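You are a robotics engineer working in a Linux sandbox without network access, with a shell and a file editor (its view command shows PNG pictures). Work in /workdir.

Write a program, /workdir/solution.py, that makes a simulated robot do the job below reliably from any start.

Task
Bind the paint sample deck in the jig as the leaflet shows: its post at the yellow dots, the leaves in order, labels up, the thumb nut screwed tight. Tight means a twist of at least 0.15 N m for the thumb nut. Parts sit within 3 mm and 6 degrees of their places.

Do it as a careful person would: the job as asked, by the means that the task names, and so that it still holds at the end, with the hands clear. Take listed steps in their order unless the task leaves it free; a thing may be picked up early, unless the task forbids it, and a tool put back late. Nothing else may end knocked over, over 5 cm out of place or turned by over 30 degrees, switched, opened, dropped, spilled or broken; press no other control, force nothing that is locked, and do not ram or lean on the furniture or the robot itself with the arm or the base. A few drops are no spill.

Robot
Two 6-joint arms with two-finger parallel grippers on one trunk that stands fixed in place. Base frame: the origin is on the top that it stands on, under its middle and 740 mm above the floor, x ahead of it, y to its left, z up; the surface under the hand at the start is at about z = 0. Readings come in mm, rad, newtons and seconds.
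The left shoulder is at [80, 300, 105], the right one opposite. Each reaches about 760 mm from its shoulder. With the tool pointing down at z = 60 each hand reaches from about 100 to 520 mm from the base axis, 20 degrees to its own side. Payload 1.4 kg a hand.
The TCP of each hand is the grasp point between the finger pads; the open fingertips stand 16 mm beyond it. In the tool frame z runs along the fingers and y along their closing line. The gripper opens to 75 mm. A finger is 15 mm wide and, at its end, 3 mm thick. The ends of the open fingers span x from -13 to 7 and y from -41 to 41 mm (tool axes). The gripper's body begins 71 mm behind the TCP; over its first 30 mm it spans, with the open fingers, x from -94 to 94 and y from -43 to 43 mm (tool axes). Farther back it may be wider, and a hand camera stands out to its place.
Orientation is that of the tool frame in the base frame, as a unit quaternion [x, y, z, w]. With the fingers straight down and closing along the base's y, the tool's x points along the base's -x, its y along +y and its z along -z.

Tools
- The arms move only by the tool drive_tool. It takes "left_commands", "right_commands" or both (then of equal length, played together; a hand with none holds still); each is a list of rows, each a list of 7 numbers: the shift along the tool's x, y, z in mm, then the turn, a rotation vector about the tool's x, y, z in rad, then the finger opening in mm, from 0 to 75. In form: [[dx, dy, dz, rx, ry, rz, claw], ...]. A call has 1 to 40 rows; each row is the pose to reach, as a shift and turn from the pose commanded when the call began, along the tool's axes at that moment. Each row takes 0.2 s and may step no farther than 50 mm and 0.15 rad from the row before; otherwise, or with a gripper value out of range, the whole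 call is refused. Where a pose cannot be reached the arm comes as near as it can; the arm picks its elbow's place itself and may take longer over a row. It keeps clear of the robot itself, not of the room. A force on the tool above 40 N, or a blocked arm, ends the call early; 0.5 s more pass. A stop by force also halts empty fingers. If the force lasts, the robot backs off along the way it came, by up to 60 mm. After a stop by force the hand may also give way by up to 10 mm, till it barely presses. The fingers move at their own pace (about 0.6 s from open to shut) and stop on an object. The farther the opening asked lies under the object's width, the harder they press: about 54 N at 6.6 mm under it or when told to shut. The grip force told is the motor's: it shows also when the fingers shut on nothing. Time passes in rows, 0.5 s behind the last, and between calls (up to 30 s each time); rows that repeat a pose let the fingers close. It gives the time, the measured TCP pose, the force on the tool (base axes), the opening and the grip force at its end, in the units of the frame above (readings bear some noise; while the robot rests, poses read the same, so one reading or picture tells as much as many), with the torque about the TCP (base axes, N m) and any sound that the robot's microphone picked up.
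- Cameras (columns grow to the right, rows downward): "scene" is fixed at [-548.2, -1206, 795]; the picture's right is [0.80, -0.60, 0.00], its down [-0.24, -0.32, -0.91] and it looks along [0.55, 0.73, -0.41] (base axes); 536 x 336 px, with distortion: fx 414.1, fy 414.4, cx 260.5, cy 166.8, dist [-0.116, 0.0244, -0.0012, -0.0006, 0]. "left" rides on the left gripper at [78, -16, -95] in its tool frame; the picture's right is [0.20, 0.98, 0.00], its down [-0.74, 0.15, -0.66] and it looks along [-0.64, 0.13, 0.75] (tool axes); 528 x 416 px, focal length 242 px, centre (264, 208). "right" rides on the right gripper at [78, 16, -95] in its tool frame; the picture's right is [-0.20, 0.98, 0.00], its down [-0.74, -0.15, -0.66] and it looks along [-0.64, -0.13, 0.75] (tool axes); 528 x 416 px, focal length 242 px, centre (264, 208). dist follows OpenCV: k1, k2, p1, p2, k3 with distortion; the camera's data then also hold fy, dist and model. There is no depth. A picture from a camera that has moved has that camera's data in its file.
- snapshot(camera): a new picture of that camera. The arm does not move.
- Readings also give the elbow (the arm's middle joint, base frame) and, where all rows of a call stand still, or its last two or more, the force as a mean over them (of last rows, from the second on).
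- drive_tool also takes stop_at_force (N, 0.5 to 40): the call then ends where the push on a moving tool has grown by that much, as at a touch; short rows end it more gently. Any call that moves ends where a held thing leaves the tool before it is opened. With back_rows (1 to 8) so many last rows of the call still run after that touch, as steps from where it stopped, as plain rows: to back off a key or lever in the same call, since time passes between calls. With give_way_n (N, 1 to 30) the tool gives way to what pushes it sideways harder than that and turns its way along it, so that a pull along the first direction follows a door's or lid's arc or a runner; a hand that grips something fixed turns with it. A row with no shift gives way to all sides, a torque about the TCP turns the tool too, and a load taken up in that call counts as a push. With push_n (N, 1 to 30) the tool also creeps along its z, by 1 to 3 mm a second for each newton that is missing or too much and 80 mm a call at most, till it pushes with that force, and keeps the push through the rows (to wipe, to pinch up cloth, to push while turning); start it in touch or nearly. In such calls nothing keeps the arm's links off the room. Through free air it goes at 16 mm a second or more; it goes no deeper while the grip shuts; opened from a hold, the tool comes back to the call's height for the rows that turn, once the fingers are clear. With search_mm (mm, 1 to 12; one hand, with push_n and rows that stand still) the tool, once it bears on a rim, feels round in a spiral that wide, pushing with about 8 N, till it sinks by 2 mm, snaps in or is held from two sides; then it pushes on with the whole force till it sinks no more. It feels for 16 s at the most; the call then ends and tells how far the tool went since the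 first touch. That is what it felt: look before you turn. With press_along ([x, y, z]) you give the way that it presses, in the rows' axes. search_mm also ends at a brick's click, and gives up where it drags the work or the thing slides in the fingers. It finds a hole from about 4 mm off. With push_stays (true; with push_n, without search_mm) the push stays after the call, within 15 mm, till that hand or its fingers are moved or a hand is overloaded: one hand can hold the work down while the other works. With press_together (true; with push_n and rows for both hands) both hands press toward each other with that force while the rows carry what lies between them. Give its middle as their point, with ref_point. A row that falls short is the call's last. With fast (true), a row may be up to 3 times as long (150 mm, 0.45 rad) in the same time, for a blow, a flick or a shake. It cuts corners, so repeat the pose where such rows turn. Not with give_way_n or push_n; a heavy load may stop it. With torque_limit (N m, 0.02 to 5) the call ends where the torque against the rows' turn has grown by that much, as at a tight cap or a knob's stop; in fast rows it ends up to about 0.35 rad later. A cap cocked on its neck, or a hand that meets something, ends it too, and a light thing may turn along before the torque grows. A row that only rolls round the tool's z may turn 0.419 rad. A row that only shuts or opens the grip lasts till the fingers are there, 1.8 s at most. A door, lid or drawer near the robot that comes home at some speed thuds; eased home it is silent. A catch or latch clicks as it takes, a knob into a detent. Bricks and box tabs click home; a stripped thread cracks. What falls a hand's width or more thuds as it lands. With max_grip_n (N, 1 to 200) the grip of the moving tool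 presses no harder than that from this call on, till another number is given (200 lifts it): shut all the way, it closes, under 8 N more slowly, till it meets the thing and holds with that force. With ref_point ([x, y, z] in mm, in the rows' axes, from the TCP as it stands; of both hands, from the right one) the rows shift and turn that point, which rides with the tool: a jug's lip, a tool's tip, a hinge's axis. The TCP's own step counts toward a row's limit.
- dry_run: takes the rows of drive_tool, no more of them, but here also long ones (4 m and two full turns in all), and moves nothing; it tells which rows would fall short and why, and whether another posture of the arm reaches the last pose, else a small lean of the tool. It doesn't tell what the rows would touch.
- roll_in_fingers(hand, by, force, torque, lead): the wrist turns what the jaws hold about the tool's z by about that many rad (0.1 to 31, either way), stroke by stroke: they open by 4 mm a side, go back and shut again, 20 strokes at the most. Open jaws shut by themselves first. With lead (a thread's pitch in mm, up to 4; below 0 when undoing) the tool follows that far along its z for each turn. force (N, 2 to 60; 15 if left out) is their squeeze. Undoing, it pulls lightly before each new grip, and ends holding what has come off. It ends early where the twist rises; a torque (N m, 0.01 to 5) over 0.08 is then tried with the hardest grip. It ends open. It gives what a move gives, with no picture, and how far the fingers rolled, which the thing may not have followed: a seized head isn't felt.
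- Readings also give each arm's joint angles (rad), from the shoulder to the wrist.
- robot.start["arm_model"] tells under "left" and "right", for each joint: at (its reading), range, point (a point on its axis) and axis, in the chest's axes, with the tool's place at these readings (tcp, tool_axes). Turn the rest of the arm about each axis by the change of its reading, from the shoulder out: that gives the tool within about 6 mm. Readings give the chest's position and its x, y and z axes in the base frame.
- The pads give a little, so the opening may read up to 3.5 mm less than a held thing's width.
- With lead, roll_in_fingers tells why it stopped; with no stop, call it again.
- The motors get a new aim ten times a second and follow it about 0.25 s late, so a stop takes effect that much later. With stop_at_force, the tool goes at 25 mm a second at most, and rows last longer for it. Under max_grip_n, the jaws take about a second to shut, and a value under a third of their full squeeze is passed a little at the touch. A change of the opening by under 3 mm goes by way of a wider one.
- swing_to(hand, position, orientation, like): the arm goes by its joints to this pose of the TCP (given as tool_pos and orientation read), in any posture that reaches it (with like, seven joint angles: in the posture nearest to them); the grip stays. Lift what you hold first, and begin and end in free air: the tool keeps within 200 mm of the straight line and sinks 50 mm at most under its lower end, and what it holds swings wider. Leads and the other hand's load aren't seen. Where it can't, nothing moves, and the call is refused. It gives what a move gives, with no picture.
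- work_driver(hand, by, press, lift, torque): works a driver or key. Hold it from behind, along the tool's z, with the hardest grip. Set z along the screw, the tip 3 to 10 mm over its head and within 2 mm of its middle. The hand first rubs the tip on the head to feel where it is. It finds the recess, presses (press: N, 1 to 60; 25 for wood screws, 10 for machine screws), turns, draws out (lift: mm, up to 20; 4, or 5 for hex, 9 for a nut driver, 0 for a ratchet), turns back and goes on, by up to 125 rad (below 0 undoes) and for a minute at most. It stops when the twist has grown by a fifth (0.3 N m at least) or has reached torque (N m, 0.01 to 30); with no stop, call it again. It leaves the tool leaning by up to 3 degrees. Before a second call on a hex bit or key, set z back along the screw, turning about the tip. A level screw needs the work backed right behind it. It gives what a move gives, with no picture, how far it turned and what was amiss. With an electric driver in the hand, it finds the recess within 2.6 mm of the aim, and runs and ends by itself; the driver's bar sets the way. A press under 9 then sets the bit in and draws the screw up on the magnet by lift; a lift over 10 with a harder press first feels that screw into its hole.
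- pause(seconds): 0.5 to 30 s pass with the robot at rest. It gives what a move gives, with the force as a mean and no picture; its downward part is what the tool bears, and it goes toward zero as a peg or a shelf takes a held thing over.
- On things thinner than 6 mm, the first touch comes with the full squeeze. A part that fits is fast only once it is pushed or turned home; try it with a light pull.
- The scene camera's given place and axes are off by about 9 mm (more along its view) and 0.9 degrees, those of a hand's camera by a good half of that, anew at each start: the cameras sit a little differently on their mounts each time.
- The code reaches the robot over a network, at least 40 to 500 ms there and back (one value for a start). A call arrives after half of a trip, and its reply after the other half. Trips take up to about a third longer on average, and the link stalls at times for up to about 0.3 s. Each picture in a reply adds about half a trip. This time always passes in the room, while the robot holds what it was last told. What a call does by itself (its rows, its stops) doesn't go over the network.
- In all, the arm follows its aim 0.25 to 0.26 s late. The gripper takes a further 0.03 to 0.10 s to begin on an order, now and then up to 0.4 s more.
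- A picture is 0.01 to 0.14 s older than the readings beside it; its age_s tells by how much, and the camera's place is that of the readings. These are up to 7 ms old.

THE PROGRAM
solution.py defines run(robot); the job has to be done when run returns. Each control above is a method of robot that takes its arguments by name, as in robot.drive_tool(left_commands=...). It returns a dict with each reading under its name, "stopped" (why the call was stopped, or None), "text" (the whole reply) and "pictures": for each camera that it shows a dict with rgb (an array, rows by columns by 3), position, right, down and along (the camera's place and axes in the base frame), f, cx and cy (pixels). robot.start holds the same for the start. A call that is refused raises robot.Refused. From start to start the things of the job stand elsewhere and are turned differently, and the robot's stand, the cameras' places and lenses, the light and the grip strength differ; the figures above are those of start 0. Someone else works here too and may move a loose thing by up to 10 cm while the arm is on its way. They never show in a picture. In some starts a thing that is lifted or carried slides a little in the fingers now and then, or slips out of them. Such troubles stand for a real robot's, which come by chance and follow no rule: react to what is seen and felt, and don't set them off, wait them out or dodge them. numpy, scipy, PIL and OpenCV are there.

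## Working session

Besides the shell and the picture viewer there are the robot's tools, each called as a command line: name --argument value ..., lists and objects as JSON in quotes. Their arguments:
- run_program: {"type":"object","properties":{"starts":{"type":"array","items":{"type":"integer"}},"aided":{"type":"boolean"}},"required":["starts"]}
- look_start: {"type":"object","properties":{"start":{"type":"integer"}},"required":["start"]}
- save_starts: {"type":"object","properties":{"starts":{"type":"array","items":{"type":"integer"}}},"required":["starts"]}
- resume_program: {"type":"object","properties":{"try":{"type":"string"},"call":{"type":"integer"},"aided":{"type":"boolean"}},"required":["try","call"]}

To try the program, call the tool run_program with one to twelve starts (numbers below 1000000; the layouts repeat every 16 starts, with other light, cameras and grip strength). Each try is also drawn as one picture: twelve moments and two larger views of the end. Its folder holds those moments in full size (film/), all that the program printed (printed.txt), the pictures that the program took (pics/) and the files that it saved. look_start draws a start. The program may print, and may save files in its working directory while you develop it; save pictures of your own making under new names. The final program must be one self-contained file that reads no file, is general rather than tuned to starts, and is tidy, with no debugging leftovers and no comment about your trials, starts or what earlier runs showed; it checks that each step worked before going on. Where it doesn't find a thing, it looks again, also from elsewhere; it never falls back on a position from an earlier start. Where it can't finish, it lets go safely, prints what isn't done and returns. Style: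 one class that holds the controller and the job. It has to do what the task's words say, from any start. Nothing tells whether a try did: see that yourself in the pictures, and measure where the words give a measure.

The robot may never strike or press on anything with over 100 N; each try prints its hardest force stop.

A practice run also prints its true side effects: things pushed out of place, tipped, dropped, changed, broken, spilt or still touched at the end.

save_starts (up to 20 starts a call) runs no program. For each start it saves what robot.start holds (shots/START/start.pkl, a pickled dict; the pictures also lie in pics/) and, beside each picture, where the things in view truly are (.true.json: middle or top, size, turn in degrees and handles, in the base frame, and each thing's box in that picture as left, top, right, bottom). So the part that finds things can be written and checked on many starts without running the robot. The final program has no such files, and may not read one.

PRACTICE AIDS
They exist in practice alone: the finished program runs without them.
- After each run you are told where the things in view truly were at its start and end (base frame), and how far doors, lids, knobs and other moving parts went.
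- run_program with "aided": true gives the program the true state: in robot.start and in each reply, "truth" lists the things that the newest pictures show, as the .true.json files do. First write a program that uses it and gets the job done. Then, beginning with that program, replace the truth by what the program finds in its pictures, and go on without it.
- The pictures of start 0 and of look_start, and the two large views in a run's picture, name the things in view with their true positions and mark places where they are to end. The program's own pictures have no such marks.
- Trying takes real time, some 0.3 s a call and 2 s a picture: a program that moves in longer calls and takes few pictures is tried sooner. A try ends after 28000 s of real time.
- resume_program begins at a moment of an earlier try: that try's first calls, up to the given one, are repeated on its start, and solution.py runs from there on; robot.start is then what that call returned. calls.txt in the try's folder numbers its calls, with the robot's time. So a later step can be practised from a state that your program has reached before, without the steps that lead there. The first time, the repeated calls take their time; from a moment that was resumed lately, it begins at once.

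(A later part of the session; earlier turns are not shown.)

```bash
cd /workdir && cat src/10_geom.py src/20_shapes.py src/30_view.py src/40_things.py
```

```text
"""Binds the paint sample deck: back cover, seven leaves, front cover, washer and thumb nut.

Lengths are in mm, angles in rad, poses are 4 x 4 matrices. The hand cameras fit edge models of the
parts to their pictures; one Kalman filter holds the parts' poses and the errors of arms and cameras.
"""
import contextlib
import functools
import itertools
from types import SimpleNamespace

import cv2
import numpy as np
from scipy.spatial import ConvexHull
from scipy.spatial.transform import Rotation

DEG = np.pi / 180
UP = np.array([0.0, 0.0, 1.0])
ORIGIN = np.zeros(3)


# ---------------------------------------------------------------- poses

def turn(vector):
    return cv2.Rodrigues(np.array(vector, float))[0]


def turn_of(matrix):
    return Rotation.from_matrix(matrix).as_rotvec()


def pose(place=ORIGIN, axes=None):
    T = np.eye(4)
    T[:3, 3] = place
    if axes is not None:
        T[:3, :3] = axes
    return T


def flat(x, y, z, heading=0.0):
    return pose((x, y, z), turn((0, 0, heading)))


def pointing_down(x, y, z, heading=0.0, pitch=0.0):
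    """A tool pose whose camera looks along the heading, the fingers leaning forward by the pitch."""
    return flat(x, y, z, heading) @ pose(axes=turn((0, np.pi - pitch, 0)))


def inverse(T):
    return pose(-T[:3, :3].T @ T[:3, 3], T[:3, :3].T)


def carry(T, points):
    return np.asarray(points, float) @ T[:3, :3].T + T[:3, 3]


def nudge(step):
    return pose(step[:3], turn(step[3:]))


def step_of(T):
    return np.concatenate([T[:3, 3], turn_of(T[:3, :3])])


def raised(T, height):
    return pose(height * UP) @ T


def heading_of(T):
    return np.arctan2(T[1, 0], T[0, 0])


def tilt_of(T):
    return np.arccos(np.clip(T[2, 2], -1, 1))


def toppled(axis, angle):
    """A turn of the nut about its middle."""
    return pose(-5 * UP, turn(angle * np.asarray(axis))) @ pose(5 * UP)


def at_rest(T):
    """The pose turned so that it lies upright, on its side or upside down, whichever is nearest."""
    quarters = round(tilt_of(T) / (90 * DEG) - 0.15)
    return pose(T[:3, 3], turn(unit(np.cross(T[:3, 2], UP)) * (tilt_of(T) - quarters * 90 * DEG)) @ T[:3, :3])


def wrap(angle):
    return (angle + np.pi) % (2 * np.pi) - np.pi


def length(v):
    return np.linalg.norm(v, axis=-1)


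def unit(v):
    return v / np.maximum(length(v)[..., None], 1e-9)


# ---------------------------------------------------------------- arm kinematics

def forward(arm, q):
    """The tool's pose at these joint angles, and its Jacobian (base axes, about the TCP)."""
    R, shift = np.eye(3), ORIGIN
    axes, points = np.empty((6, 3)), np.empty((6, 3))
    for j in range(6):
        axes[j], points[j] = R @ arm.axis[j], R @ arm.point[j] + shift
        R = R @ turn(arm.axis[j] * (q[j] - arm.rest[j]))
        shift = points[j] - R @ arm.point[j]
    T = pose(shift, R) @ arm.home
    return T, np.vstack([np.cross(axes, T[:3, 3] - points).T, axes.T])


def solve(arm, goal, q=None, margin=0.0):
    """Joint angles for a tool pose, kept a margin off their limits; out of reach, the place counts most."""
    if q is None:
        dx, dy = goal[:2, 3] - arm.point[0, :2]
        bearing = np.arctan2(dy, dx)
        q = arm.rest.copy()
        q[0] = bearing * arm.axis[0, 2]
        q[5] = wrap(heading_of(goal) + np.pi - bearing) * arm.axis[5, 2]
    weight = np.array([1, 1, 1, 50, 50, 50])
    low, high = arm.low + margin * np.array([1, 1, 3, 1, 1, 1]), arm.high - margin
    q = np.clip(q, low, high)
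    for _ in range(30):
        T, J = forward(arm, q)
        miss = weight * np.concatenate([goal[:3, 3] - T[:3, 3], turn_of(goal[:3, :3] @ T[:3, :3].T)])
        J = J * weight[:, None]
        step = np.linalg.solve(J.T @ J + 9 * np.eye(6), J.T @ miss)
        J = J * ~(((q <= low) & (step < 0)) | ((q >= high) & (step > 0)))
        step = np.linalg.solve(J.T @ J + 9 * np.eye(6), J.T @ miss)
        q = np.clip(q + step * min(1.0, 0.5 / max(np.abs(step).max(), 1e-9)), low, high)
        if np.abs(step).max() < 5e-5:
            break
    return q

# ---------------------------------------------------------------- edge models

def box(x, y, z):
    return np.array(list(itertools.product(x, y, z)), float)


def rounded_box(x, y, bottom, top, cut):
    return np.concatenate([box((-x + a, x - a), (-y + b, y - b), (bottom + c, top - c)) for a, b, c in cut * (1 - np.eye(3))])


def ring(x, y, z, radius, n=24):
    a = np.arange(n) * 2 * np.pi / n
    return np.c_[x + radius * np.cos(a), y + radius * np.sin(a), np.full(n, float(z))]


def oblong(x0, x1, y, z=0.0):
    return np.array([(x0, y, z), (x1, y, z), (x1, -y, z), (x0, -y, z)], float)


def make_shape(solids, marks=(), spacing=3.0):
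    """Convex solids and outlines on their level faces, both as (tag, corners), kept as points along their edges."""
    edges, hulls = [], []
    for tag, corners in solids:
        hull = ConvexHull(corners)
        hulls.append((np.unique(hull.equations.round(6), axis=0), hull.points))
        for i, k in itertools.product(range(len(hull.neighbors)), range(3)):
            j = hull.neighbors[i, k]
            a, b = hull.equations[i, :3], hull.equations[j, :3]
            if tag and i < j and a @ b < 0.9999:
                edges.append((tag, *hull.points[np.delete(hull.simplices[i], k)], a, b, a @ b > 0.94 or tag == "rounded"))
    for tag, outline in marks:
        face = -UP if outline[0, 2] < 0 else UP
        edges += [(tag, p, q, face, face, False) for p, q in zip(outline, np.roll(outline, -1, 0))]
    rows = []
    for tag, p, q, a, b, smooth in edges:
        n = max(1, int(length(q - p) / spacing))
        rows += [(tag, p + (q - p) * (i + 0.5) / n, unit(q - p), a, b, smooth) for i in range(n)]
    names = ("tag", "point", "along", "face_a", "face_b", "smooth")
    return SimpleNamespace(solids=hulls, **dict(zip(names, map(np.array, zip(*rows)))))


def hidden_by(shape, points, eye):
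    """Which points lie behind one of the shape's solids, seen from the eye (all in the shape's frame)."""
    hidden = np.zeros(len(points), bool)
    for planes, _ in shape.solids:
        rate = (eye - points) @ planes[:, :3].T
        rate = np.where(np.abs(rate) < 1e-9, 1e-9, rate)
        t = -(points @ planes[:, :3].T + planes[:, 3] + 0.05) / rate
        hidden |= np.where(rate < 0, t, 0).max(1).clip(0) < np.where(rate > 0, t, 1).min(1).clip(None, 1)
    return hidden


def distance_to(shape, points):
    """About how far each point lies outside the shape."""
    return np.min([(points @ planes[:, :3].T + planes[:, 3]).max(1) for planes, _ in shape.solids], axis=0)


@functools.lru_cache(16)
def hand_shape(width):
    """The fingers at an opening and the gripper's body, in the tool's frame."""
    solids = [("", box((-70, 8), (-70, 70), (-85, -58)))]
    for side in (1, -1):
        def level(z, far, inner, outer):
            return [(x, side * (width / 2 + y), z) for x, y in ((6.8, inner), (far, inner), (6.8, outer), (far, inner + 1.5))]
        knee = level(-10.2, -28.6, 1.1, 7.4)
        solids += [("finger", np.array(level(16, -3.5, -0.1, 2.8) + [(-15.5, side * (width / 2 + 0.4), 5.2)] + knee)),
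                   ("finger", np.array(knee + level(-48, -61, 3.0, 22.8))),
                   ("", np.array(level(-48, -61, 3.0, 22.8) + level(-58, -69, 3.3, 27)))]
    return make_shape(solids)


def hand_points(width):
    """Points on the fingers and under the gripper's body, in the tool's frame."""
    return np.r_[hand_shape(width).point, box(np.linspace(-94, 94, 20), np.linspace(-43, 43, 9), (-71,)),
                 box(np.linspace(-70, 8, 7), (-70, -55, 55, 70), (-58,))]


# A part's frame lies in the middle of its top face, the post's in its tip, the jig's under its middle; x points to the post.
POST_X, POST_HEIGHT, THICK = 57.0, 36.0, 3.0
JIG_BASE, JIG_BED, JIG_STOP, JIG_TOP = 10.1, 26.7, 29.4, 60.8
PLATE = ("rim", box((-75, 75), (-23, 23), (-THICK, 0)))
HOLE = ("hole", ring(POST_X, 0, 0, 3.4, 16))
LEAF = make_shape([PLATE], [HOLE, ("label", oblong(-67.2, -42.8, 20.2))])
FRONT_COVER = make_shape([PLATE], [HOLE, ("label", oblong(-66.7, -43.3, 19.8))])
SHAFT = [np.r_[ring(0, 0, -POST_HEIGHT, 2.5), ring(0, 0, -14, 2.5)], np.r_[ring(0, 0, -14, 3), ring(0, 0, -1.3, 3), ring(0, 0, -0.3, 2)]]
POST = make_shape([("rounded", corners) for corners in SHAFT], spacing=1.2)
BACK_COVER = make_shape([PLATE] + [("rounded", corners + (POST_X, 0, POST_HEIGHT)) for corners in SHAFT])
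WASHER = make_shape([("rim", np.r_[ring(0, 0, 0, 10.8, 32), ring(0, 0, -THICK, 10.8, 32)])], [("hole", ring(0, 0, 0, 3.35, 16))])
NUT = make_shape([("rim", np.r_[ring(0, 0, 0, 12.85, 32), ring(0, 0, -10, 12.85, 32)]),
                  ("", np.r_[ring(0, 0, -10, 8), ring(0, 0, -13, 8)])], [("hole", ring(0, 0, z, 3.0, 16)) for z in (0, -13)])


def jig_shape(plates=0):
    """The jig, with as many plates in it as hide some of its edges."""
    solids = [("rounded", rounded_box(95.2, 45, 1.8, JIG_BASE, 1.55)), ("rounded", rounded_box(70.4, 17.9, 5, JIG_BED, 0.85))]
    if plates:
        solids.append(("", box((-75.5, 75.5), (-23.5, 23.5), (JIG_BED - 1, JIG_BED + plates * THICK - 0.5))))
    for side in (1, -1):
        solids.append(("stop", box((side * 76.1, side * 85.2), (-11.8, 11.8), (JIG_BASE, JIG_STOP))))
        for ends, top in (((51.4, 65.1), 34.6), ((-51.5, -65.3), JIG_TOP)):
            profile = ((24, JIG_BASE), (24, top - 5.3), (27.1, top), (33, top), (33, JIG_BASE))
            solids.append(("guide", np.array([(x, side * y, z) for x in ends for y, z in profile])))
    return make_shape(solids, [("dot", ring(82.3, side * 30.2, JIG_BASE + 0.1, 8.2, 16)) for side in (1, -1)])


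# ---------------------------------------------------------------- pictures (poses in the camera's frame)

GAMMA = 1.4


def make_view(picture):
    rgb = np.asarray(picture["rgb"], np.float32)[..., :3]
    return SimpleNamespace(rgb=rgb, f=picture["f"], centre=np.array([picture["cx"], picture["cy"]]) - 0.5,
                           size=np.array(rgb.shape[1::-1]), tone=cv2.GaussianBlur((rgb + 4) ** GAMMA, (0, 0), 0.6),
                           blocked=np.zeros(rgb.shape[:2], np.uint8), colours={})


def masked(view, blocked):
    return SimpleNamespace(**{**vars(view), "blocked": blocked, "colours": {}})


def project(view, points):
    return view.f * points[..., :2] / np.maximum(points[..., 2:], 1.0) + view.centre


def in_sight(view, pixels):
    u, v = np.clip(pixels.round(), 0, view.size - 1).astype(int).T
    return ((pixels >= 2) & (pixels < view.size - 3)).all(-1) & (view.blocked[v, u] == 0)


def silhouette(view, shape, T, grow=0):
    """The pixels that a shape covers, grown or shrunk by some."""
    mask = np.zeros_like(view.blocked)
    for _, corners in shape.solids:
        points = carry(T, corners)
        if points[:, 2].min() > 5:
            cv2.fillConvexPoly(mask, cv2.convexHull((project(view, points) * 16).astype(np.int32)), 1, shift=4)
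    disc = cv2.getStructuringElement(cv2.MORPH_ELLIPSE, (2 * abs(grow) + 1,) * 2)
    return (cv2.dilate if grow > 0 else cv2.erode)(mask, disc)


def sample(image, pixels):
    grid = pixels.reshape(-1, pixels.shape[-2], 2).astype(np.float32)
    values = cv2.remap(image, grid, None, cv2.INTER_LINEAR, borderMode=cv2.BORDER_CONSTANT)
    return values.reshape(pixels.shape[:-1] + image.shape[2:])


def visible_edges(view, shape, T, others=()):
    """Indices of the shape's edge points that the camera should see, past other (shape, pose) pairs."""
    eye = inverse(T)[:3, 3]
    to_eye = unit(eye - shape.point)
    a, b = (to_eye * shape.face_a).sum(1), (to_eye * shape.face_b).sum(1)
    points = carry(T, shape.point)
    seen = np.where(shape.smooth, a * b < 0, np.maximum(a, b) > 0.02) & (points[:, 2] > 20)
    seen &= np.abs((to_eye * shape.along).sum(1)) < 0.97
    index = np.flatnonzero(seen & in_sight(view, project(view, points)))
    for other, place in ((shape, T), *others):
        back = inverse(place)
        index = index[~hidden_by(other, carry(back, points[index]), back[:3, 3])]
    return index


def finger_edges(view, shape, T):
    """The edge points on the outline of the fingers."""
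    index = visible_edges(view, shape, T)
    index = index[shape.point[index, 2] > -42]
    u, v = project(view, carry(T, shape.point[index])).round().astype(int).T
    return index[silhouette(view, shape, T, -2)[v, u] == 0]


def match_edges(view, shape, T, index, reach):
    """For each edge point the picture's edge across it, within reach: its pixel, normal and strength."""
    points = carry(T, shape.point[index])
    pixels = project(view, points)
    along = unit(project(view, points + 0.1 * shape.along[index] @ T[:3, :3].T) - pixels)
    normal = along[:, ::-1] * (1, -1)
    offsets = np.arange(-reach - 1.5, reach + 1.6, 0.5)
    line = pixels[:, None] + offsets[:, None] * normal[:, None]
    profile = sum(sample(view.tone, np.clip(line + k * along[:, None], 0, view.size - 1)) for k in (-1.2, 0, 1.2)) / 3
    change = (profile[:, 4:] - profile[:, :-4]) * profile.mean(1, keepdims=True) ** (0.5 / GAMMA - 1) / (2 * GAMMA)
    grey = change.mean(2, keepdims=True)
    strength = np.sqrt(grey[..., 0] ** 2 + 2.0 * ((change - grey) ** 2).sum(2))
    left, mid, right = strength[:, :-2], strength[:, 1:-1], strength[:, 2:]
    offsets = offsets[3:-3]
    score = np.sqrt(mid) * np.exp(-0.5 * (offsets / (0.7 * reach)) ** 2) * ((mid >= left) & (mid > right))
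    rows, best = np.arange(len(index)), score.argmax(1)
    left, mid, right = left[rows, best], mid[rows, best], right[rows, best]
    shift = offsets[best] + 0.25 * (right - left) / np.maximum(2 * mid - left - right, 1e-6)
    found = score[rows, best] > 0
    return pixels + np.where(found, shift, 0)[:, None] * normal, normal, np.where(found, mid, 0)


def fit_edges(view, shape, start, spread, reach, select):
    """The shape's pose near a start of known covariance, from the edge points that select(pose) names.

    Gives the pose, the curvature and slope of the picture's cost there, and which points were confirmed.
    """
    T, prior = start, np.linalg.inv(spread)
    for reach in np.maximum(reach * 0.75 ** np.arange(int(np.log(reach / 2) / 0.29) + 3), 2.0):
        index = select(T)
        if len(index) < 10:
            return None
        found, normal, strength = match_edges(view, shape, T, index, reach)
        for _ in range(2):
            points = carry(T, shape.point[index])
            miss = ((project(view, points) - found) * normal).sum(1)
            rate = np.c_[normal, -(normal * points[:, :2]).sum(1) / points[:, 2]] * (view.f / points[:, 2:]) @ T[:3, :3]
            J = np.c_[rate, np.cross(shape.point[index], rate)]
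            weight = (np.minimum(strength, 1) / (1 + (miss / (0.25 * reach)) ** 2) / (0.35 * reach)) ** 2
            curvature, slope = J.T @ (J * weight[:, None]), J.T @ (weight * miss)
            step = -np.linalg.solve(curvature + prior, slope + prior @ step_of(inverse(start) @ T))
            T = T @ nudge(step)
    good = (np.abs(miss) < 0.8) & (strength > 0.45)
    return SimpleNamespace(pose=T, curvature=curvature, slope=slope + curvature @ step, index=index, good=good, quality=good.mean())


# ---------------------------------------------------------------- colours

# Ranges of hue (degrees), saturation and brightness (1 is that of the picture's lighter parts).
# Brass is told from wood as being yellower or else deeper in colour, and it may glare.
COLOURS = {
    "purple": ((255, 295), (0.25, 2), (0.15, 9)), "blue": ((220, 240), (0.3, 2), (0.15, 9)),
    "teal": ((160, 192), (0.35, 2), (0.15, 9)), "green": ((98, 142), (0.28, 2), (0.15, 9)),
    "yellow": ((43, 66), (0.4, 2), (0.5, 9)), "orange": ((14, 31), (0.58, 2), (0.3, 9)),
    "red": ((-12, 12), (0.42, 2), (0.2, 9)), "jig blue": ((204, 221), (0.16, 0.66), (0.1, 9)),
    "brass": ((41.5, 76), (0.3, 2), (0.12, 9)),
    "dark": (None, (-1, 0.25), (-1, 0.62)), "white": (None, (-1, 0.24), (0.85, 9)), "any": (None, (-1, 2), (-1, 99))}
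LEAF_ORDER = ("purple", "blue", "teal", "green", "yellow", "orange", "red")


def likeness(view, colour):
    """For each pixel, 1 where it has the colour, -1 where not and 0 where the hand is in the way."""
    if not view.colours:
        hue, saturation, brightness = cv2.split(cv2.cvtColor(cv2.GaussianBlur(view.rgb, (0, 0), 0.7), cv2.COLOR_RGB2HSV))
        view.colours["all"] = hue, saturation, brightness / np.percentile(brightness[view.blocked == 0], 75)
    if colour not in view.colours:
        hue, saturation, brightness = view.colours["all"]
        hues, saturations, brightnesses = COLOURS[colour]
        inside = np.minimum(np.minimum(saturation - saturations[0], saturations[1] - saturation) / 0.06,
                            np.minimum(brightness - brightnesses[0], brightnesses[1] - brightness) / 0.08)
        if hues:
            off = hue - np.mean(hues) + (colour == "brass") * 30 * (saturation - 0.55)
            inside = np.minimum(inside, (np.ptp(hues) / 2 - np.abs((off + 180) % 360 - 180)) / 2.5)
        if colour == "brass":
            inside = np.maximum(inside, (view.rgb[..., 1] - 244) / 8)
        view.colours[colour] = (inside.clip(-1, 1) * (view.blocked == 0)).astype(np.float32)
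    return view.colours[colour]


def colour_score(view, probes, poses):
    """For each pose, how well the picture has the probes' colours (up to 1), and how much of them it shows."""
    score = shown = 0.0
    for colour, weight, points in probes:
        pixels = project(view, points @ poses[:, :3, :3].transpose(0, 2, 1) + poses[:, None, :3, 3])
        score = score + weight * sample(likeness(view, colour), pixels).mean(1)
        shown = shown + abs(weight) * sample((view.blocked == 0).astype(np.float32), pixels).mean(1)
    return score, shown


def scatter(T, spread, n, random):
    """Random poses round a pose."""
    steps = random.multivariate_normal(np.zeros(6), spread, n, method="cholesky")
    poses = np.tile(np.eye(4), (n, 1, 1))
    poses[:, :3, :3], poses[:, :3, 3] = Rotation.from_rotvec(steps[:, 3:]).as_matrix(), steps[:, :3]
    return T @ poses, steps


def colour_fit(view, probes, start, spread, random):
    """The pose near a start at which the colours fit best, by ever narrower random tries."""
    T, prior = start, np.linalg.inv(spread)
    for scale in (1.3, 0.8, 0.5, 0.3, 0.2, 0.1):
        poses, steps = scatter(T, spread * scale ** 2, 250, random)
        off = steps + step_of(inverse(start) @ T)
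        score = colour_score(view, probes, poses)[0] - 0.004 * ((off @ prior) * off).sum(1)
        T = T @ nudge(steps[np.argsort(-score)[:8]].mean(0))
    return T


def grid(x, y, z=0.0):
    return box(np.linspace(*x), y, (z,))


def border(x, y, z=0.0):
    return np.r_[grid((-x + 6, x - 6, 10), (-y, y), z), box((-x, x), np.linspace(-y + 6, y - 6, 5), (z,))]


# Probes: a colour, the weight for (or against) it, and the points at which it should show. The main colour is first,
# and last is the mark that tells which way round a thing lies.
def leaf_probes(colour):
    return [(colour, 0.45, np.r_[grid((-39, 72, 8), (-20.5, 0, 20.5)), box((-72,), (-18, 0, 18), (0,))]),
            (colour, -0.35, border(78, 26, -1.5)), (colour, -0.1, grid((-64, -46, 2), (-16, -6, 6, 16))),
            ("white", 0.1, grid((-64, -46, 2), (-16, -6, 6, 16)))]


FRONT_PROBES = [*[(colour, 0.08, box((10 * i - 30,), (-14, -5, 5, 14), (0,))) for i, colour in enumerate(LEAF_ORDER)],
                ("white", 0.3, np.r_[grid((39, 72, 4), (-20, -9, 9, 20)), grid((-38, 30, 5), (-20, 20))]),
                ("white", -0.14, grid((-64, -46, 2), (-16, 0, 16)))]
BACK_PROBES = [("dark", 0.45, grid((-72, 72, 9), (-20.5, -8, 8, 20.5))), ("dark", -0.4, border(78, 26.5, -1.5)),
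               ("brass", 0.15, box((POST_X,), (0,), (8, 14, 20, 26, 31)))]
WASHER_PROBES = [("dark", 0.55, np.r_[ring(0, 0, 0, 6, 8), ring(0, 0, 0, 9.5, 12)]), ("dark", -0.45, ring(0, 0, -1.5, 14.5, 16))]
NUT_PROBES = [("brass", 0.55, np.r_[ring(0, 0, 0, 6.5, 8), ring(0, 0, 0, 11, 12), ring(0, 0, -9, 11, 12)]),
              ("brass", -0.45, ring(0, 0, -5, 20, 16))]
POST_PROBES = [("any", 1.0, box((0,), (0,), (0, -3, -6, -9)))]
JIG_PROBES = [("jig blue", 0.45, np.r_[grid((-91, 68, 9), (-41, -30, 30, 41), JIG_BASE), box((-91, 91), (-15, 0, 15), (JIG_BASE,))]),
              ("jig blue", -0.35, border(100, 50, 4)), ("yellow", 0.2, box((80, 86), (-33, -28, 28, 33), (JIG_BASE,)))]

# The jig, the post as it stands in the jig, then the parts in the order in which the leaflet stacks them.
THINGS = [("jig", jig_shape(), JIG_PROBES), ("post", POST, POST_PROBES), ("back cover", BACK_COVER, BACK_PROBES),
          *[(colour + " leaf", LEAF, leaf_probes(colour)) for colour in LEAF_ORDER],
          ("front cover", FRONT_COVER, FRONT_PROBES), ("washer", WASHER, WASHER_PROBES), ("thumb nut", NUT, NUT_PROBES)]
```

```bash
cd /workdir && cat src/50_arm.py src/60_see.py
```

```text
# ---------------------------------------------------------------- the controller and the job

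OPEN, GAP, SQUEEZE, FIRM = 75.0, 19.0, 25.0, 50.0
PILOT, PRESS, TWIST, BUCKLED, STEPS = 3.0, 6.0, 0.3, 3.3, 30
TIP, PAD = np.array([1.6, 0.0, 16.0]), np.array([1.6, 0.0, 11.0])
MARGIN, LEAST_BEND = 2 * DEG, 25 * DEG
FRICTION = np.array([0.24, 0.6, 0.5, 0.32, 0.32, 0.31]) * DEG
BAND = np.array([-FRICTION, FRICTION])
SCATTER = np.array([0.08, 0.15, 0.15, 0.15, 0.1, 0.1]) * DEG
PLAY_WIDTH = 0.15 * DEG
SHIFTED = np.array([2.0, 2.0, 2.0, DEG, DEG, 1.5 * DEG])
LYING = np.array([5.0, 5.0, 8.0, 7 * DEG, 7 * DEG, 8 * DEG])
LEVEL = np.array([1.0, 1.0, 0.05, 0.01, 0.01, 1.0])
FLOOR = np.array([0.15, 0.15, 0.25, 0.15 * DEG, 0.15 * DEG, 0.08 * DEG])

# What the filter holds of each arm, with its first guess and uncertainty: joint offsets, sag, gear play,
# an error that changes from place to place, the arm's place on the trunk and the camera's on its mount.
LOCAL = np.array([0.06, 0.09, 0.09, 0.12, 0.12, 0.12]) * DEG
ARM_GUESS = np.r_[np.zeros(6), np.array([0, -0.3, -0.1, -0.2, -0.7, 0, -0.12, -0.02, -0.02, -0.02, -0.02, 0]) * DEG, np.zeros(18)]
ARM_SPREAD = np.r_[np.array([0.7, 0.7, 0.7, 3, 3, 3]) * DEG, np.full(6, 0.5 * DEG), np.full(6, 0.07 * DEG), LOCAL,
                   4.0, 4.0, 4.0, np.full(3, 0.3 * DEG), 4.0, 4.0, 7.0, np.full(3, 0.45 * DEG)]


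# Places from which to look over the table: the arm, the tool's x, y, z and its heading in degrees.
LOOKOUTS = [(0, 230, 255, 170, -10), (1, 330, -190, 170, 10), (1, 190, -220, 150, 10), (1, 460, -200, 150, 10),
            (1, 230, -290, 150, -85), (1, 180, -190, 150, 100), (1, 250, -60, 160, 30), (0, 260, 90, 160, -20),
            (0, 250, 400, 160, 20), (0, 170, 150, 150, -80), (0, 200, 300, 150, 85)]


def in_work_area(points):
    """Whether points lie over the table, short of the leaflet."""
    return (np.abs(points[..., :2] - (360, 70)) < (320, 470)).all(-1) & ~(points[..., :2] > (465, -80)).all(-1)


def require(condition, trouble):
    if not condition:
        raise RuntimeError(trouble)


class DeckBinder:
    def __init__(self, robot):
        self.robot = robot
        self.state, self.spread = np.zeros(0), np.zeros((0, 0))
        self.arms = [self.make_arm(name) for name in ("left", "right")]
        self.things = [self.make_thing(*entry) for entry in THINGS]
        self.jig, self.post, *self.parts = self.things
        self.back, *_, self.front, self.washer, self.nut = self.parts
        self.stack, self.due, self.tub_x, self.squared, self.undone = [], self.back, 222.0, False, 0
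        self.random, self.readings = np.random.default_rng(0), None
        self.take_readings(robot.start)
        for arm in self.arms:
            arm.lever = forward(arm, arm.rest)[1][:3]

    def make_slots(self, guess, sigma):
        first = len(self.state)
        self.state = np.r_[self.state, guess]
        self.spread = np.diag(np.r_[np.diag(self.spread), np.square(sigma)])
        return np.arange(first, len(self.state))

    def make_arm(self, name):
        start = self.robot.start
        model, picture = start["arm_model"][name], start["pictures"][name]
        chest = pose(start["chest position"], np.transpose(start["chest axes"]))
        real = length(np.array(model["axis"])) > 0.5
        low, high = np.array(model["range"])[real].T
        low[2] = max(low[2], LEAST_BEND)

        def frame(place, axes):
            return pose(place, Rotation.from_matrix(np.transpose(axes)).as_matrix())

        camera = frame(picture["position"], [picture[axis] for axis in ("right", "down", "along")])
        rest = np.array(model["at"])[real]
        return SimpleNamespace(
            name=name, rest=rest, low=low, high=high, point=carry(chest, np.array(model["point"])[real]),
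            axis=unit(np.array(model["axis"])[real]) @ chest[:3, :3].T, home=chest @ frame(model["tcp"], model["tool_axes"]),
            mount=inverse(self.read_pose(start, name)) @ camera, slots=self.make_slots(ARM_GUESS, ARM_SPREAD),
            q=rest, lag=np.zeros(6), side=np.zeros(6), band=BAND.copy(),
            aim=OPEN, width=OPEN, span=0.0, held=None, source=None, bias=ORIGIN, lead=0.0, view=None, calibrated=False)

    def make_thing(self, name, shape, probes):
        return SimpleNamespace(name=name, shape=shape, probes=probes, round=shape is WASHER or shape is NUT,
                               width={"washer": 22.0, "thumb nut": 26.0}.get(name, 46.0), height=13.0 if shape is NUT else THICK,
                               base=None, parent=None, last=None, sought=set(), rounds=0, tries=0, slots=self.make_slots(np.zeros(6), np.zeros(6)))

    # ------------------------------------------------------------ readings and motion

    @staticmethod
    def read_pose(reply, name):
        return pose(reply[name + "_tool_pos"], Rotation.from_quat(reply[name + "_orientation"]).as_matrix())

    @staticmethod
    def fell_short(reply):
        return bool(reply["stopped"]) or "out of reach" in reply["text"]

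    def take_readings(self, reply):
        self.readings = reply
        for arm in self.arms:
            q = solve(arm, self.read_pose(reply, arm.name), arm.q, -8 * DEG)
            moved = q - arm.q
            arm.q, arm.lag, arm.width = q, arm.lag - moved, reply[arm.name + "_width"]
            if np.abs(moved).max() > 0.04 * DEG:
                arm.side = np.clip(arm.side + moved / PLAY_WIDTH, -1, 1)
                keep, local = np.exp(-length(moved) / (25 * DEG)), arm.slots[18:24]
                self.state[local] *= keep
                self.spread[local] *= keep
                self.spread[:, local] *= keep
                self.spread[local, local] += (1 - keep ** 2) * LOCAL ** 2
        return reply

    def tool(self, arm, state=None, q=None):
        """Where the tool truly is at these joint readings. The joints' offsets cost little in place at the rest pose."""
        q = arm.q if q is None else q
        offset, sag, play, local, stand = (self.state if state is None else state)[arm.slots[:30]].reshape(5, 6)
        error = offset + sag * forward(arm, q)[1][2] / 300 + play * arm.side + local
        axes = turn(stand[3:])
        shift = stand[:3] - arm.lever @ offset + arm.home[:3, 3] - axes @ arm.home[:3, 3]
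        return pose(shift, axes) @ forward(arm, q + error)[0]

    def posture(self, arm, goal, seed=None, margin=MARGIN):
        """The joint readings that truly put the tool at a pose. Both they and the true angles keep within the limits."""
        q = solve(arm, goal, seed, margin)
        goal = forward(arm, q)[0]
        for _ in range(2):
            q = solve(arm, goal @ inverse(self.tool(arm, q=q)) @ forward(arm, q)[0], q, margin)
        return q

    def reaches(self, arm, *goals, margin=MARGIN):
        misses = (step_of(inverse(goal) @ self.tool(arm, q=self.posture(arm, goal, margin=margin))) for goal in goals)
        return all(length(miss[:3]) < 1.5 and length(miss[3:]) < 0.3 * DEG for miss in misses)

    @staticmethod
    def loads(arm, q):
        """How much more than usual each joint's friction is: the shoulder's grows with the reach."""
        return np.array([1, 0.1 + abs(forward(arm, q)[1][2, 1]) / 320, 1, 1, 1, 1])

    def follow(self, arm, postures, width=None, touching=False, **options):
        """Moves through the postures, each joint's command leading by what its friction takes."""
        arm.aim = arm.aim if width is None else width
        start, q, lag, commands = arm.q, arm.q, arm.lag, []
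        for goal in postures:
            moving, band = np.abs(goal - q) > 0.03 * DEG, arm.band * self.loads(arm, goal)
            lag = np.where(moving, np.where(goal > q, band[1], band[0]), (lag + band.mean(0)) / 2)
            q = np.where(moving, goal, q)
            commands.append(np.clip(q + lag, arm.low + 1e-3, arm.high - 1e-3))
        reply = self.send(arm, commands, **options)
        if not touching and len(postures) <= 3 and not self.fell_short(reply):
            for row, asked in enumerate((q < start, q > start)):
                arm.band[row] += 0.3 * asked * np.clip(arm.lag / self.loads(arm, q) - arm.band[row], -FRICTION, FRICTION)
            arm.band = np.clip(arm.band, BAND - 2 * FRICTION, BAND + 2 * FRICTION)
        return reply

    def send(self, arm, commands, **options):
        """Sends commanded postures as rows, in as few calls as the limits on rows allow."""
        while True:
            back, rows, last = inverse(forward(arm, arm.q + arm.lag)[0]), [], np.zeros(6)
            for command in commands[:40]:
                step = step_of(back @ forward(arm, command)[0])
                if length(step[3:]) > 2.4:
                    break
                n = int(max(length(step[:3] - last[:3]) / 48, length(step[3:] - last[3:]) / 0.146)) + 1
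                if len(rows) + n > 40:
                    break
                rows += [[*map(float, last + (step - last) * (i + 1) / n), float(arm.aim)] for i in range(n)]
                last, reached, commands = step, command, commands[1:]
            arm.lag = reached - arm.q
            reply = self.drive(arm, rows, **options)
            if arm.held and arm.width < arm.span - 5:
                self.lose(arm.held, "slipped out of the fingers")
            if self.fell_short(reply) or not commands:
                return reply

    def drive(self, arm, rows, **options):
        reply = self.take_readings(self.robot.drive_tool(**{arm.name + "_commands": rows}, **options))
        if self.fell_short(reply):
            for each in self.arms:
                self.resume(each)
        return reply

    def resume(self, arm):
        """Commands the pose at which an arm stands, since a stop leaves the commands of both arms unknown."""
        place, axes, joints = (self.readings[arm.name + key] for key in ("_tool_pos", "_orientation", "_joint angles"))
        arm.lag = np.zeros(6)
        with contextlib.suppress(self.robot.Refused):
            self.take_readings(self.robot.swing_to(hand=arm.name, position=place, orientation=axes, like=joints))

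    def line(self, arm, start, goal, q, stride=25.0):
        """Postures along a straight line of the tool."""
        step = step_of(inverse(start) @ goal)
        n = int(max(length(step[:3]) / stride, length(step[3:]) / (0.004 * stride))) + 1
        postures = []
        for i in range(1, n + 1):
            q = self.posture(arm, start @ nudge(step * i / n), q, MARGIN / 3)
            postures.append(q)
        return postures

    def slide(self, arm, goal, stride=25.0, **options):
        return self.follow(arm, self.line(arm, self.tool(arm), goal, arm.q, stride), **options)

    def arc(self, arm, first, last):
        """Postures from one to another by the joints, without a dip between them."""
        J = forward(arm, (first + last) / 2)[1]
        n = int(max(length(J[:3] @ (last - first)) / 38, length(J[3:] @ (last - first)) / 0.125, np.abs(last - first).max() / 0.14)) + 1
        z_first, z_last = (forward(arm, q)[0][2, 3] for q in (first, last))
        postures = []
        for share in np.r_[np.arange(1, n) / n, 1 - 0.3 / n, 1.0]:
            q = first + share * (last - first)
            T = forward(arm, q)[0]
            postures.append(solve(arm, raised(T, z_first + share * (z_last - z_first) - T[2, 3]), q, MARGIN / 2))
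        return postures

    def intrusion(self, points):
        """How far points reach into the room that is left to the leaflet ahead, and to the tub on the right."""
        x, y, z = points.T
        return np.array([np.minimum(y + 105, x - 385 - 0.5 * z).max(), np.min([x - self.tub_x, -330 - y, 100 - z], axis=0).max()])

    def route(self, arm, goal, height=82.0):
        """Postures that lift hand and load to a height, go over to the goal and down to it. A wide swing is drawn in."""
        start, points = self.tool(arm), hand_points(arm.width if arm.held else OPEN)
        if arm.held:
            points = np.r_[points, carry(inverse(self.in_hand(arm)), arm.held.shape.point)]
        above_start, above_goal = (raised(T, max(0.0, height - carry(T, points)[:, 2].min())) for T in (start, goal))
        allowed = np.maximum(self.intrusion(carry(above_start, points)), self.intrusion(carry(above_goal, points))).clip(0) + 5

        def excess(way):
            return max(0.0, *((self.intrusion(carry(self.tool(arm, q=q), points)) - allowed).max() for q in way))

        postures = [arm.q] + (self.line(arm, start, above_start, arm.q) if above_start[2, 3] > start[2, 3] + 3 else [])
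        first, last = postures[-1], self.posture(arm, above_goal)
        way = self.arc(arm, first, last)
        halfway = forward(arm, way[len(way) // 2])[0]
        for share in (1.0, 0.85, 0.7, 0.55):
            if excess(way) > 0:
                halfway[:2, 3] = share * (start + goal)[:2, 3] / 2 + (1 - share) * arm.point[0, :2]
                middle = solve(arm, halfway, (first + last) / 2, MARGIN)
                way = min(way, self.arc(arm, first, middle) + self.arc(arm, middle, last), key=excess)
        if above_goal[2, 3] > goal[2, 3]:
            way += self.line(arm, above_goal, goal, last, 15.0)
        return postures[1:] + way

    def travel(self, arm, goal, height=82.0, **options):
        postures = self.route(arm, goal, height)
        reply = self.follow(arm, postures, **options)
        require(not self.fell_short(reply) or np.abs(arm.q - postures[-1]).max() < 3 * DEG, f"the {arm.name} arm's way is blocked")

    def point_rates(self, arm, point):
        """How each joint moves a point of the tool and turns the tool."""
        T, J = forward(arm, arm.q)
        return np.vstack([J[:3] + np.cross(J[3:].T, T[:3, :3] @ point).T, J[3:]])

    def sink_way(self, arm, point):
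        """How the shoulder moves a point of the tool for each millimetre that it lifts it."""
        rate = self.point_rates(arm, point)[:3, 1]
        return rate / rate[2]

    def sink(self, arm, point, depth):
        """Lowers a point of the tool by the shoulder alone, while their friction holds the other joints still."""
        step = -depth / self.point_rates(arm, point)[2, 1] * np.eye(6)[1]
        self.follow(arm, [arm.q + share * step for share in np.linspace(0, 1, int(abs(depth) / 2) + 3)[1:]], touching=True)

    def settle(self, arm, goal, point, across, down, angle, tries):
        """Brings a point of the tool onto its goal in small steps, moving only the joints that are worth it.

        Its miss across is taken along the way that it would sink.
        """
        scale = np.diag(1 / np.array([across, across, down, angle, angle, angle]))
        scale[:2, 2] = -self.sink_way(arm, point)[:2] / across
        for _ in range(tries):
            T, J = self.tool(arm), scale @ self.point_rates(arm, point)
            miss = scale @ np.r_[carry(goal, point) - carry(T, point), turn_of(goal[:3, :3] @ T[:3, :3].T)]
            if max(length(miss[:2]), abs(miss[2]), length(miss[3:])) < 1:
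                return
            plans = []
            for used in itertools.product((0, 1), repeat=6):
                step = np.linalg.solve((J * used).T @ (J * used) + np.eye(6) / (3 * DEG) ** 2, (J * used).T @ miss)
                step = np.clip(arm.q + step, arm.low + MARGIN / 3, arm.high - MARGIN / 3) - arm.q
                doubt = SCATTER * used * np.where(step * arm.side < 0, 1.5, 1.0)
                plans.append((((J @ step - miss) ** 2).sum() + 0.25 * ((J * doubt) ** 2).sum(), step))
            step = min(plans, key=lambda plan: plan[0])[1]
            if np.abs(step).max() < 0.03 * DEG:
                return
            play = self.state[arm.slots[12:18]] * (np.sign(step) - arm.side) * (step != 0)
            self.follow(arm, [arm.q + step - play] * 2)
    # ------------------------------------------------------------ what is known of things

    def placed(self, thing, state=None):
        """A thing's pose in the base frame; it rides with its parent, a hand or the jig."""
        state = self.state if state is None else state
        return self.frame_of(thing.parent, state) @ thing.base @ nudge(state[thing.slots])

    def frame_of(self, parent, state=None):
        if parent is None:
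            return np.eye(4)
        return self.placed(parent, state) if parent is self.jig else self.tool(parent, state)

    def camera(self, arm, state=None):
        state = self.state if state is None else state
        return self.tool(arm, state) @ arm.mount @ nudge(state[arm.slots[30:]])

    def assume(self, thing, T, sigma, parent=None):
        """Forgets what was known of a thing and takes it to be at a pose, give or take sigma."""
        thing.base, thing.parent = inverse(self.frame_of(parent)) @ T, parent
        self.state[thing.slots] = self.spread[thing.slots] = self.spread[:, thing.slots] = 0
        self.loosen(thing, sigma)

    def loosen(self, thing, sigma):
        self.spread[thing.slots, thing.slots] += np.square(sigma)

    def linearise(self, predict, slots, state):
        T = predict(state)
        rates, back = np.zeros((6, len(state))), inverse(T)
        for i in slots:
            rates[:, i] = step_of(back @ predict(state + 1e-5 * (np.arange(len(state)) == i))) / 1e-5
        return T, rates

    def learn(self, predict, slots, fit, floor, limit=np.inf):
        """Kalman update with a fitted pose, unless its surprise exceeds the limit. Tells whether it was made."""
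        soften = np.linalg.inv(np.eye(6) + fit.curvature * np.square(floor))
        curvature, slope = soften @ fit.curvature, soften @ fit.slope
        state = self.state
        for _ in range(3):
            T, rates = self.linearise(predict, slots, state)
            miss = step_of(inverse(T) @ fit.pose) + rates @ (state - self.state)
            relief = np.linalg.inv(np.eye(6) + curvature @ rates @ self.spread @ rates.T)
            pull = relief @ (curvature @ miss - slope)
            state = self.state + self.spread @ rates.T @ pull
        if pull @ (miss - np.linalg.solve(curvature + 1e-3 * np.eye(6), slope)) > limit:
            return False
        link = self.spread @ rates.T
        self.state, self.spread = state, self.spread - link @ relief @ curvature @ link.T
        self.spread = (self.spread + self.spread.T) / 2
        return True

    # ------------------------------------------------------------ looking

    def picture(self, arm, reply=None):
        reply = reply or self.robot.snapshot(camera=arm.name)
        view = make_view(reply["pictures"][arm.name])
        view.arm, arm.view = arm, view
        if not arm.calibrated and arm.width > OPEN - 2:
            arm.calibrated = self.calibrate_mount(arm, view)
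        to_camera = inverse(self.camera(arm))
        view.blocked = silhouette(view, hand_shape(arm.width), to_camera @ self.tool(arm), 3)
        red, _, blue = np.median(view.rgb[view.blocked > 0], axis=0) + 1  # the grey hand tells the colour cast
        view.rgb = view.rgb * np.float32((red / blue) ** np.array([-0.4, 0.0, 0.4]))
        load = silhouette(view, arm.held.shape, to_camera @ self.placed(arm.held), 2) if arm.held else 0
        view.past_load = masked(view, view.blocked | load)
        return view

    def calibrate_mount(self, arm, view):
        """Learns how the camera sits on the gripper from the outline of the open fingers."""
        def predict(state):
            return inverse(self.camera(arm, state)) @ self.tool(arm, state)

        shape = hand_shape(arm.width)
        T, rates = self.linearise(predict, arm.slots[30:], self.state)
        spread, best = rates @ self.spread @ rates.T, None
        for attempt in range(40):
            start = T @ nudge(self.random.multivariate_normal(np.zeros(6), spread) * min(attempt, 1.3))
            fit = fit_edges(view, shape, start, spread, 20, lambda T: finger_edges(view, shape, T))
            if fit and (best is None or fit.quality > best.quality):
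                best = fit
            if best and best.quality > 0.8:
                break
        return bool(best) and best.quality > 0.6 and self.learn(predict, arm.slots[30:], best, FLOOR)
```

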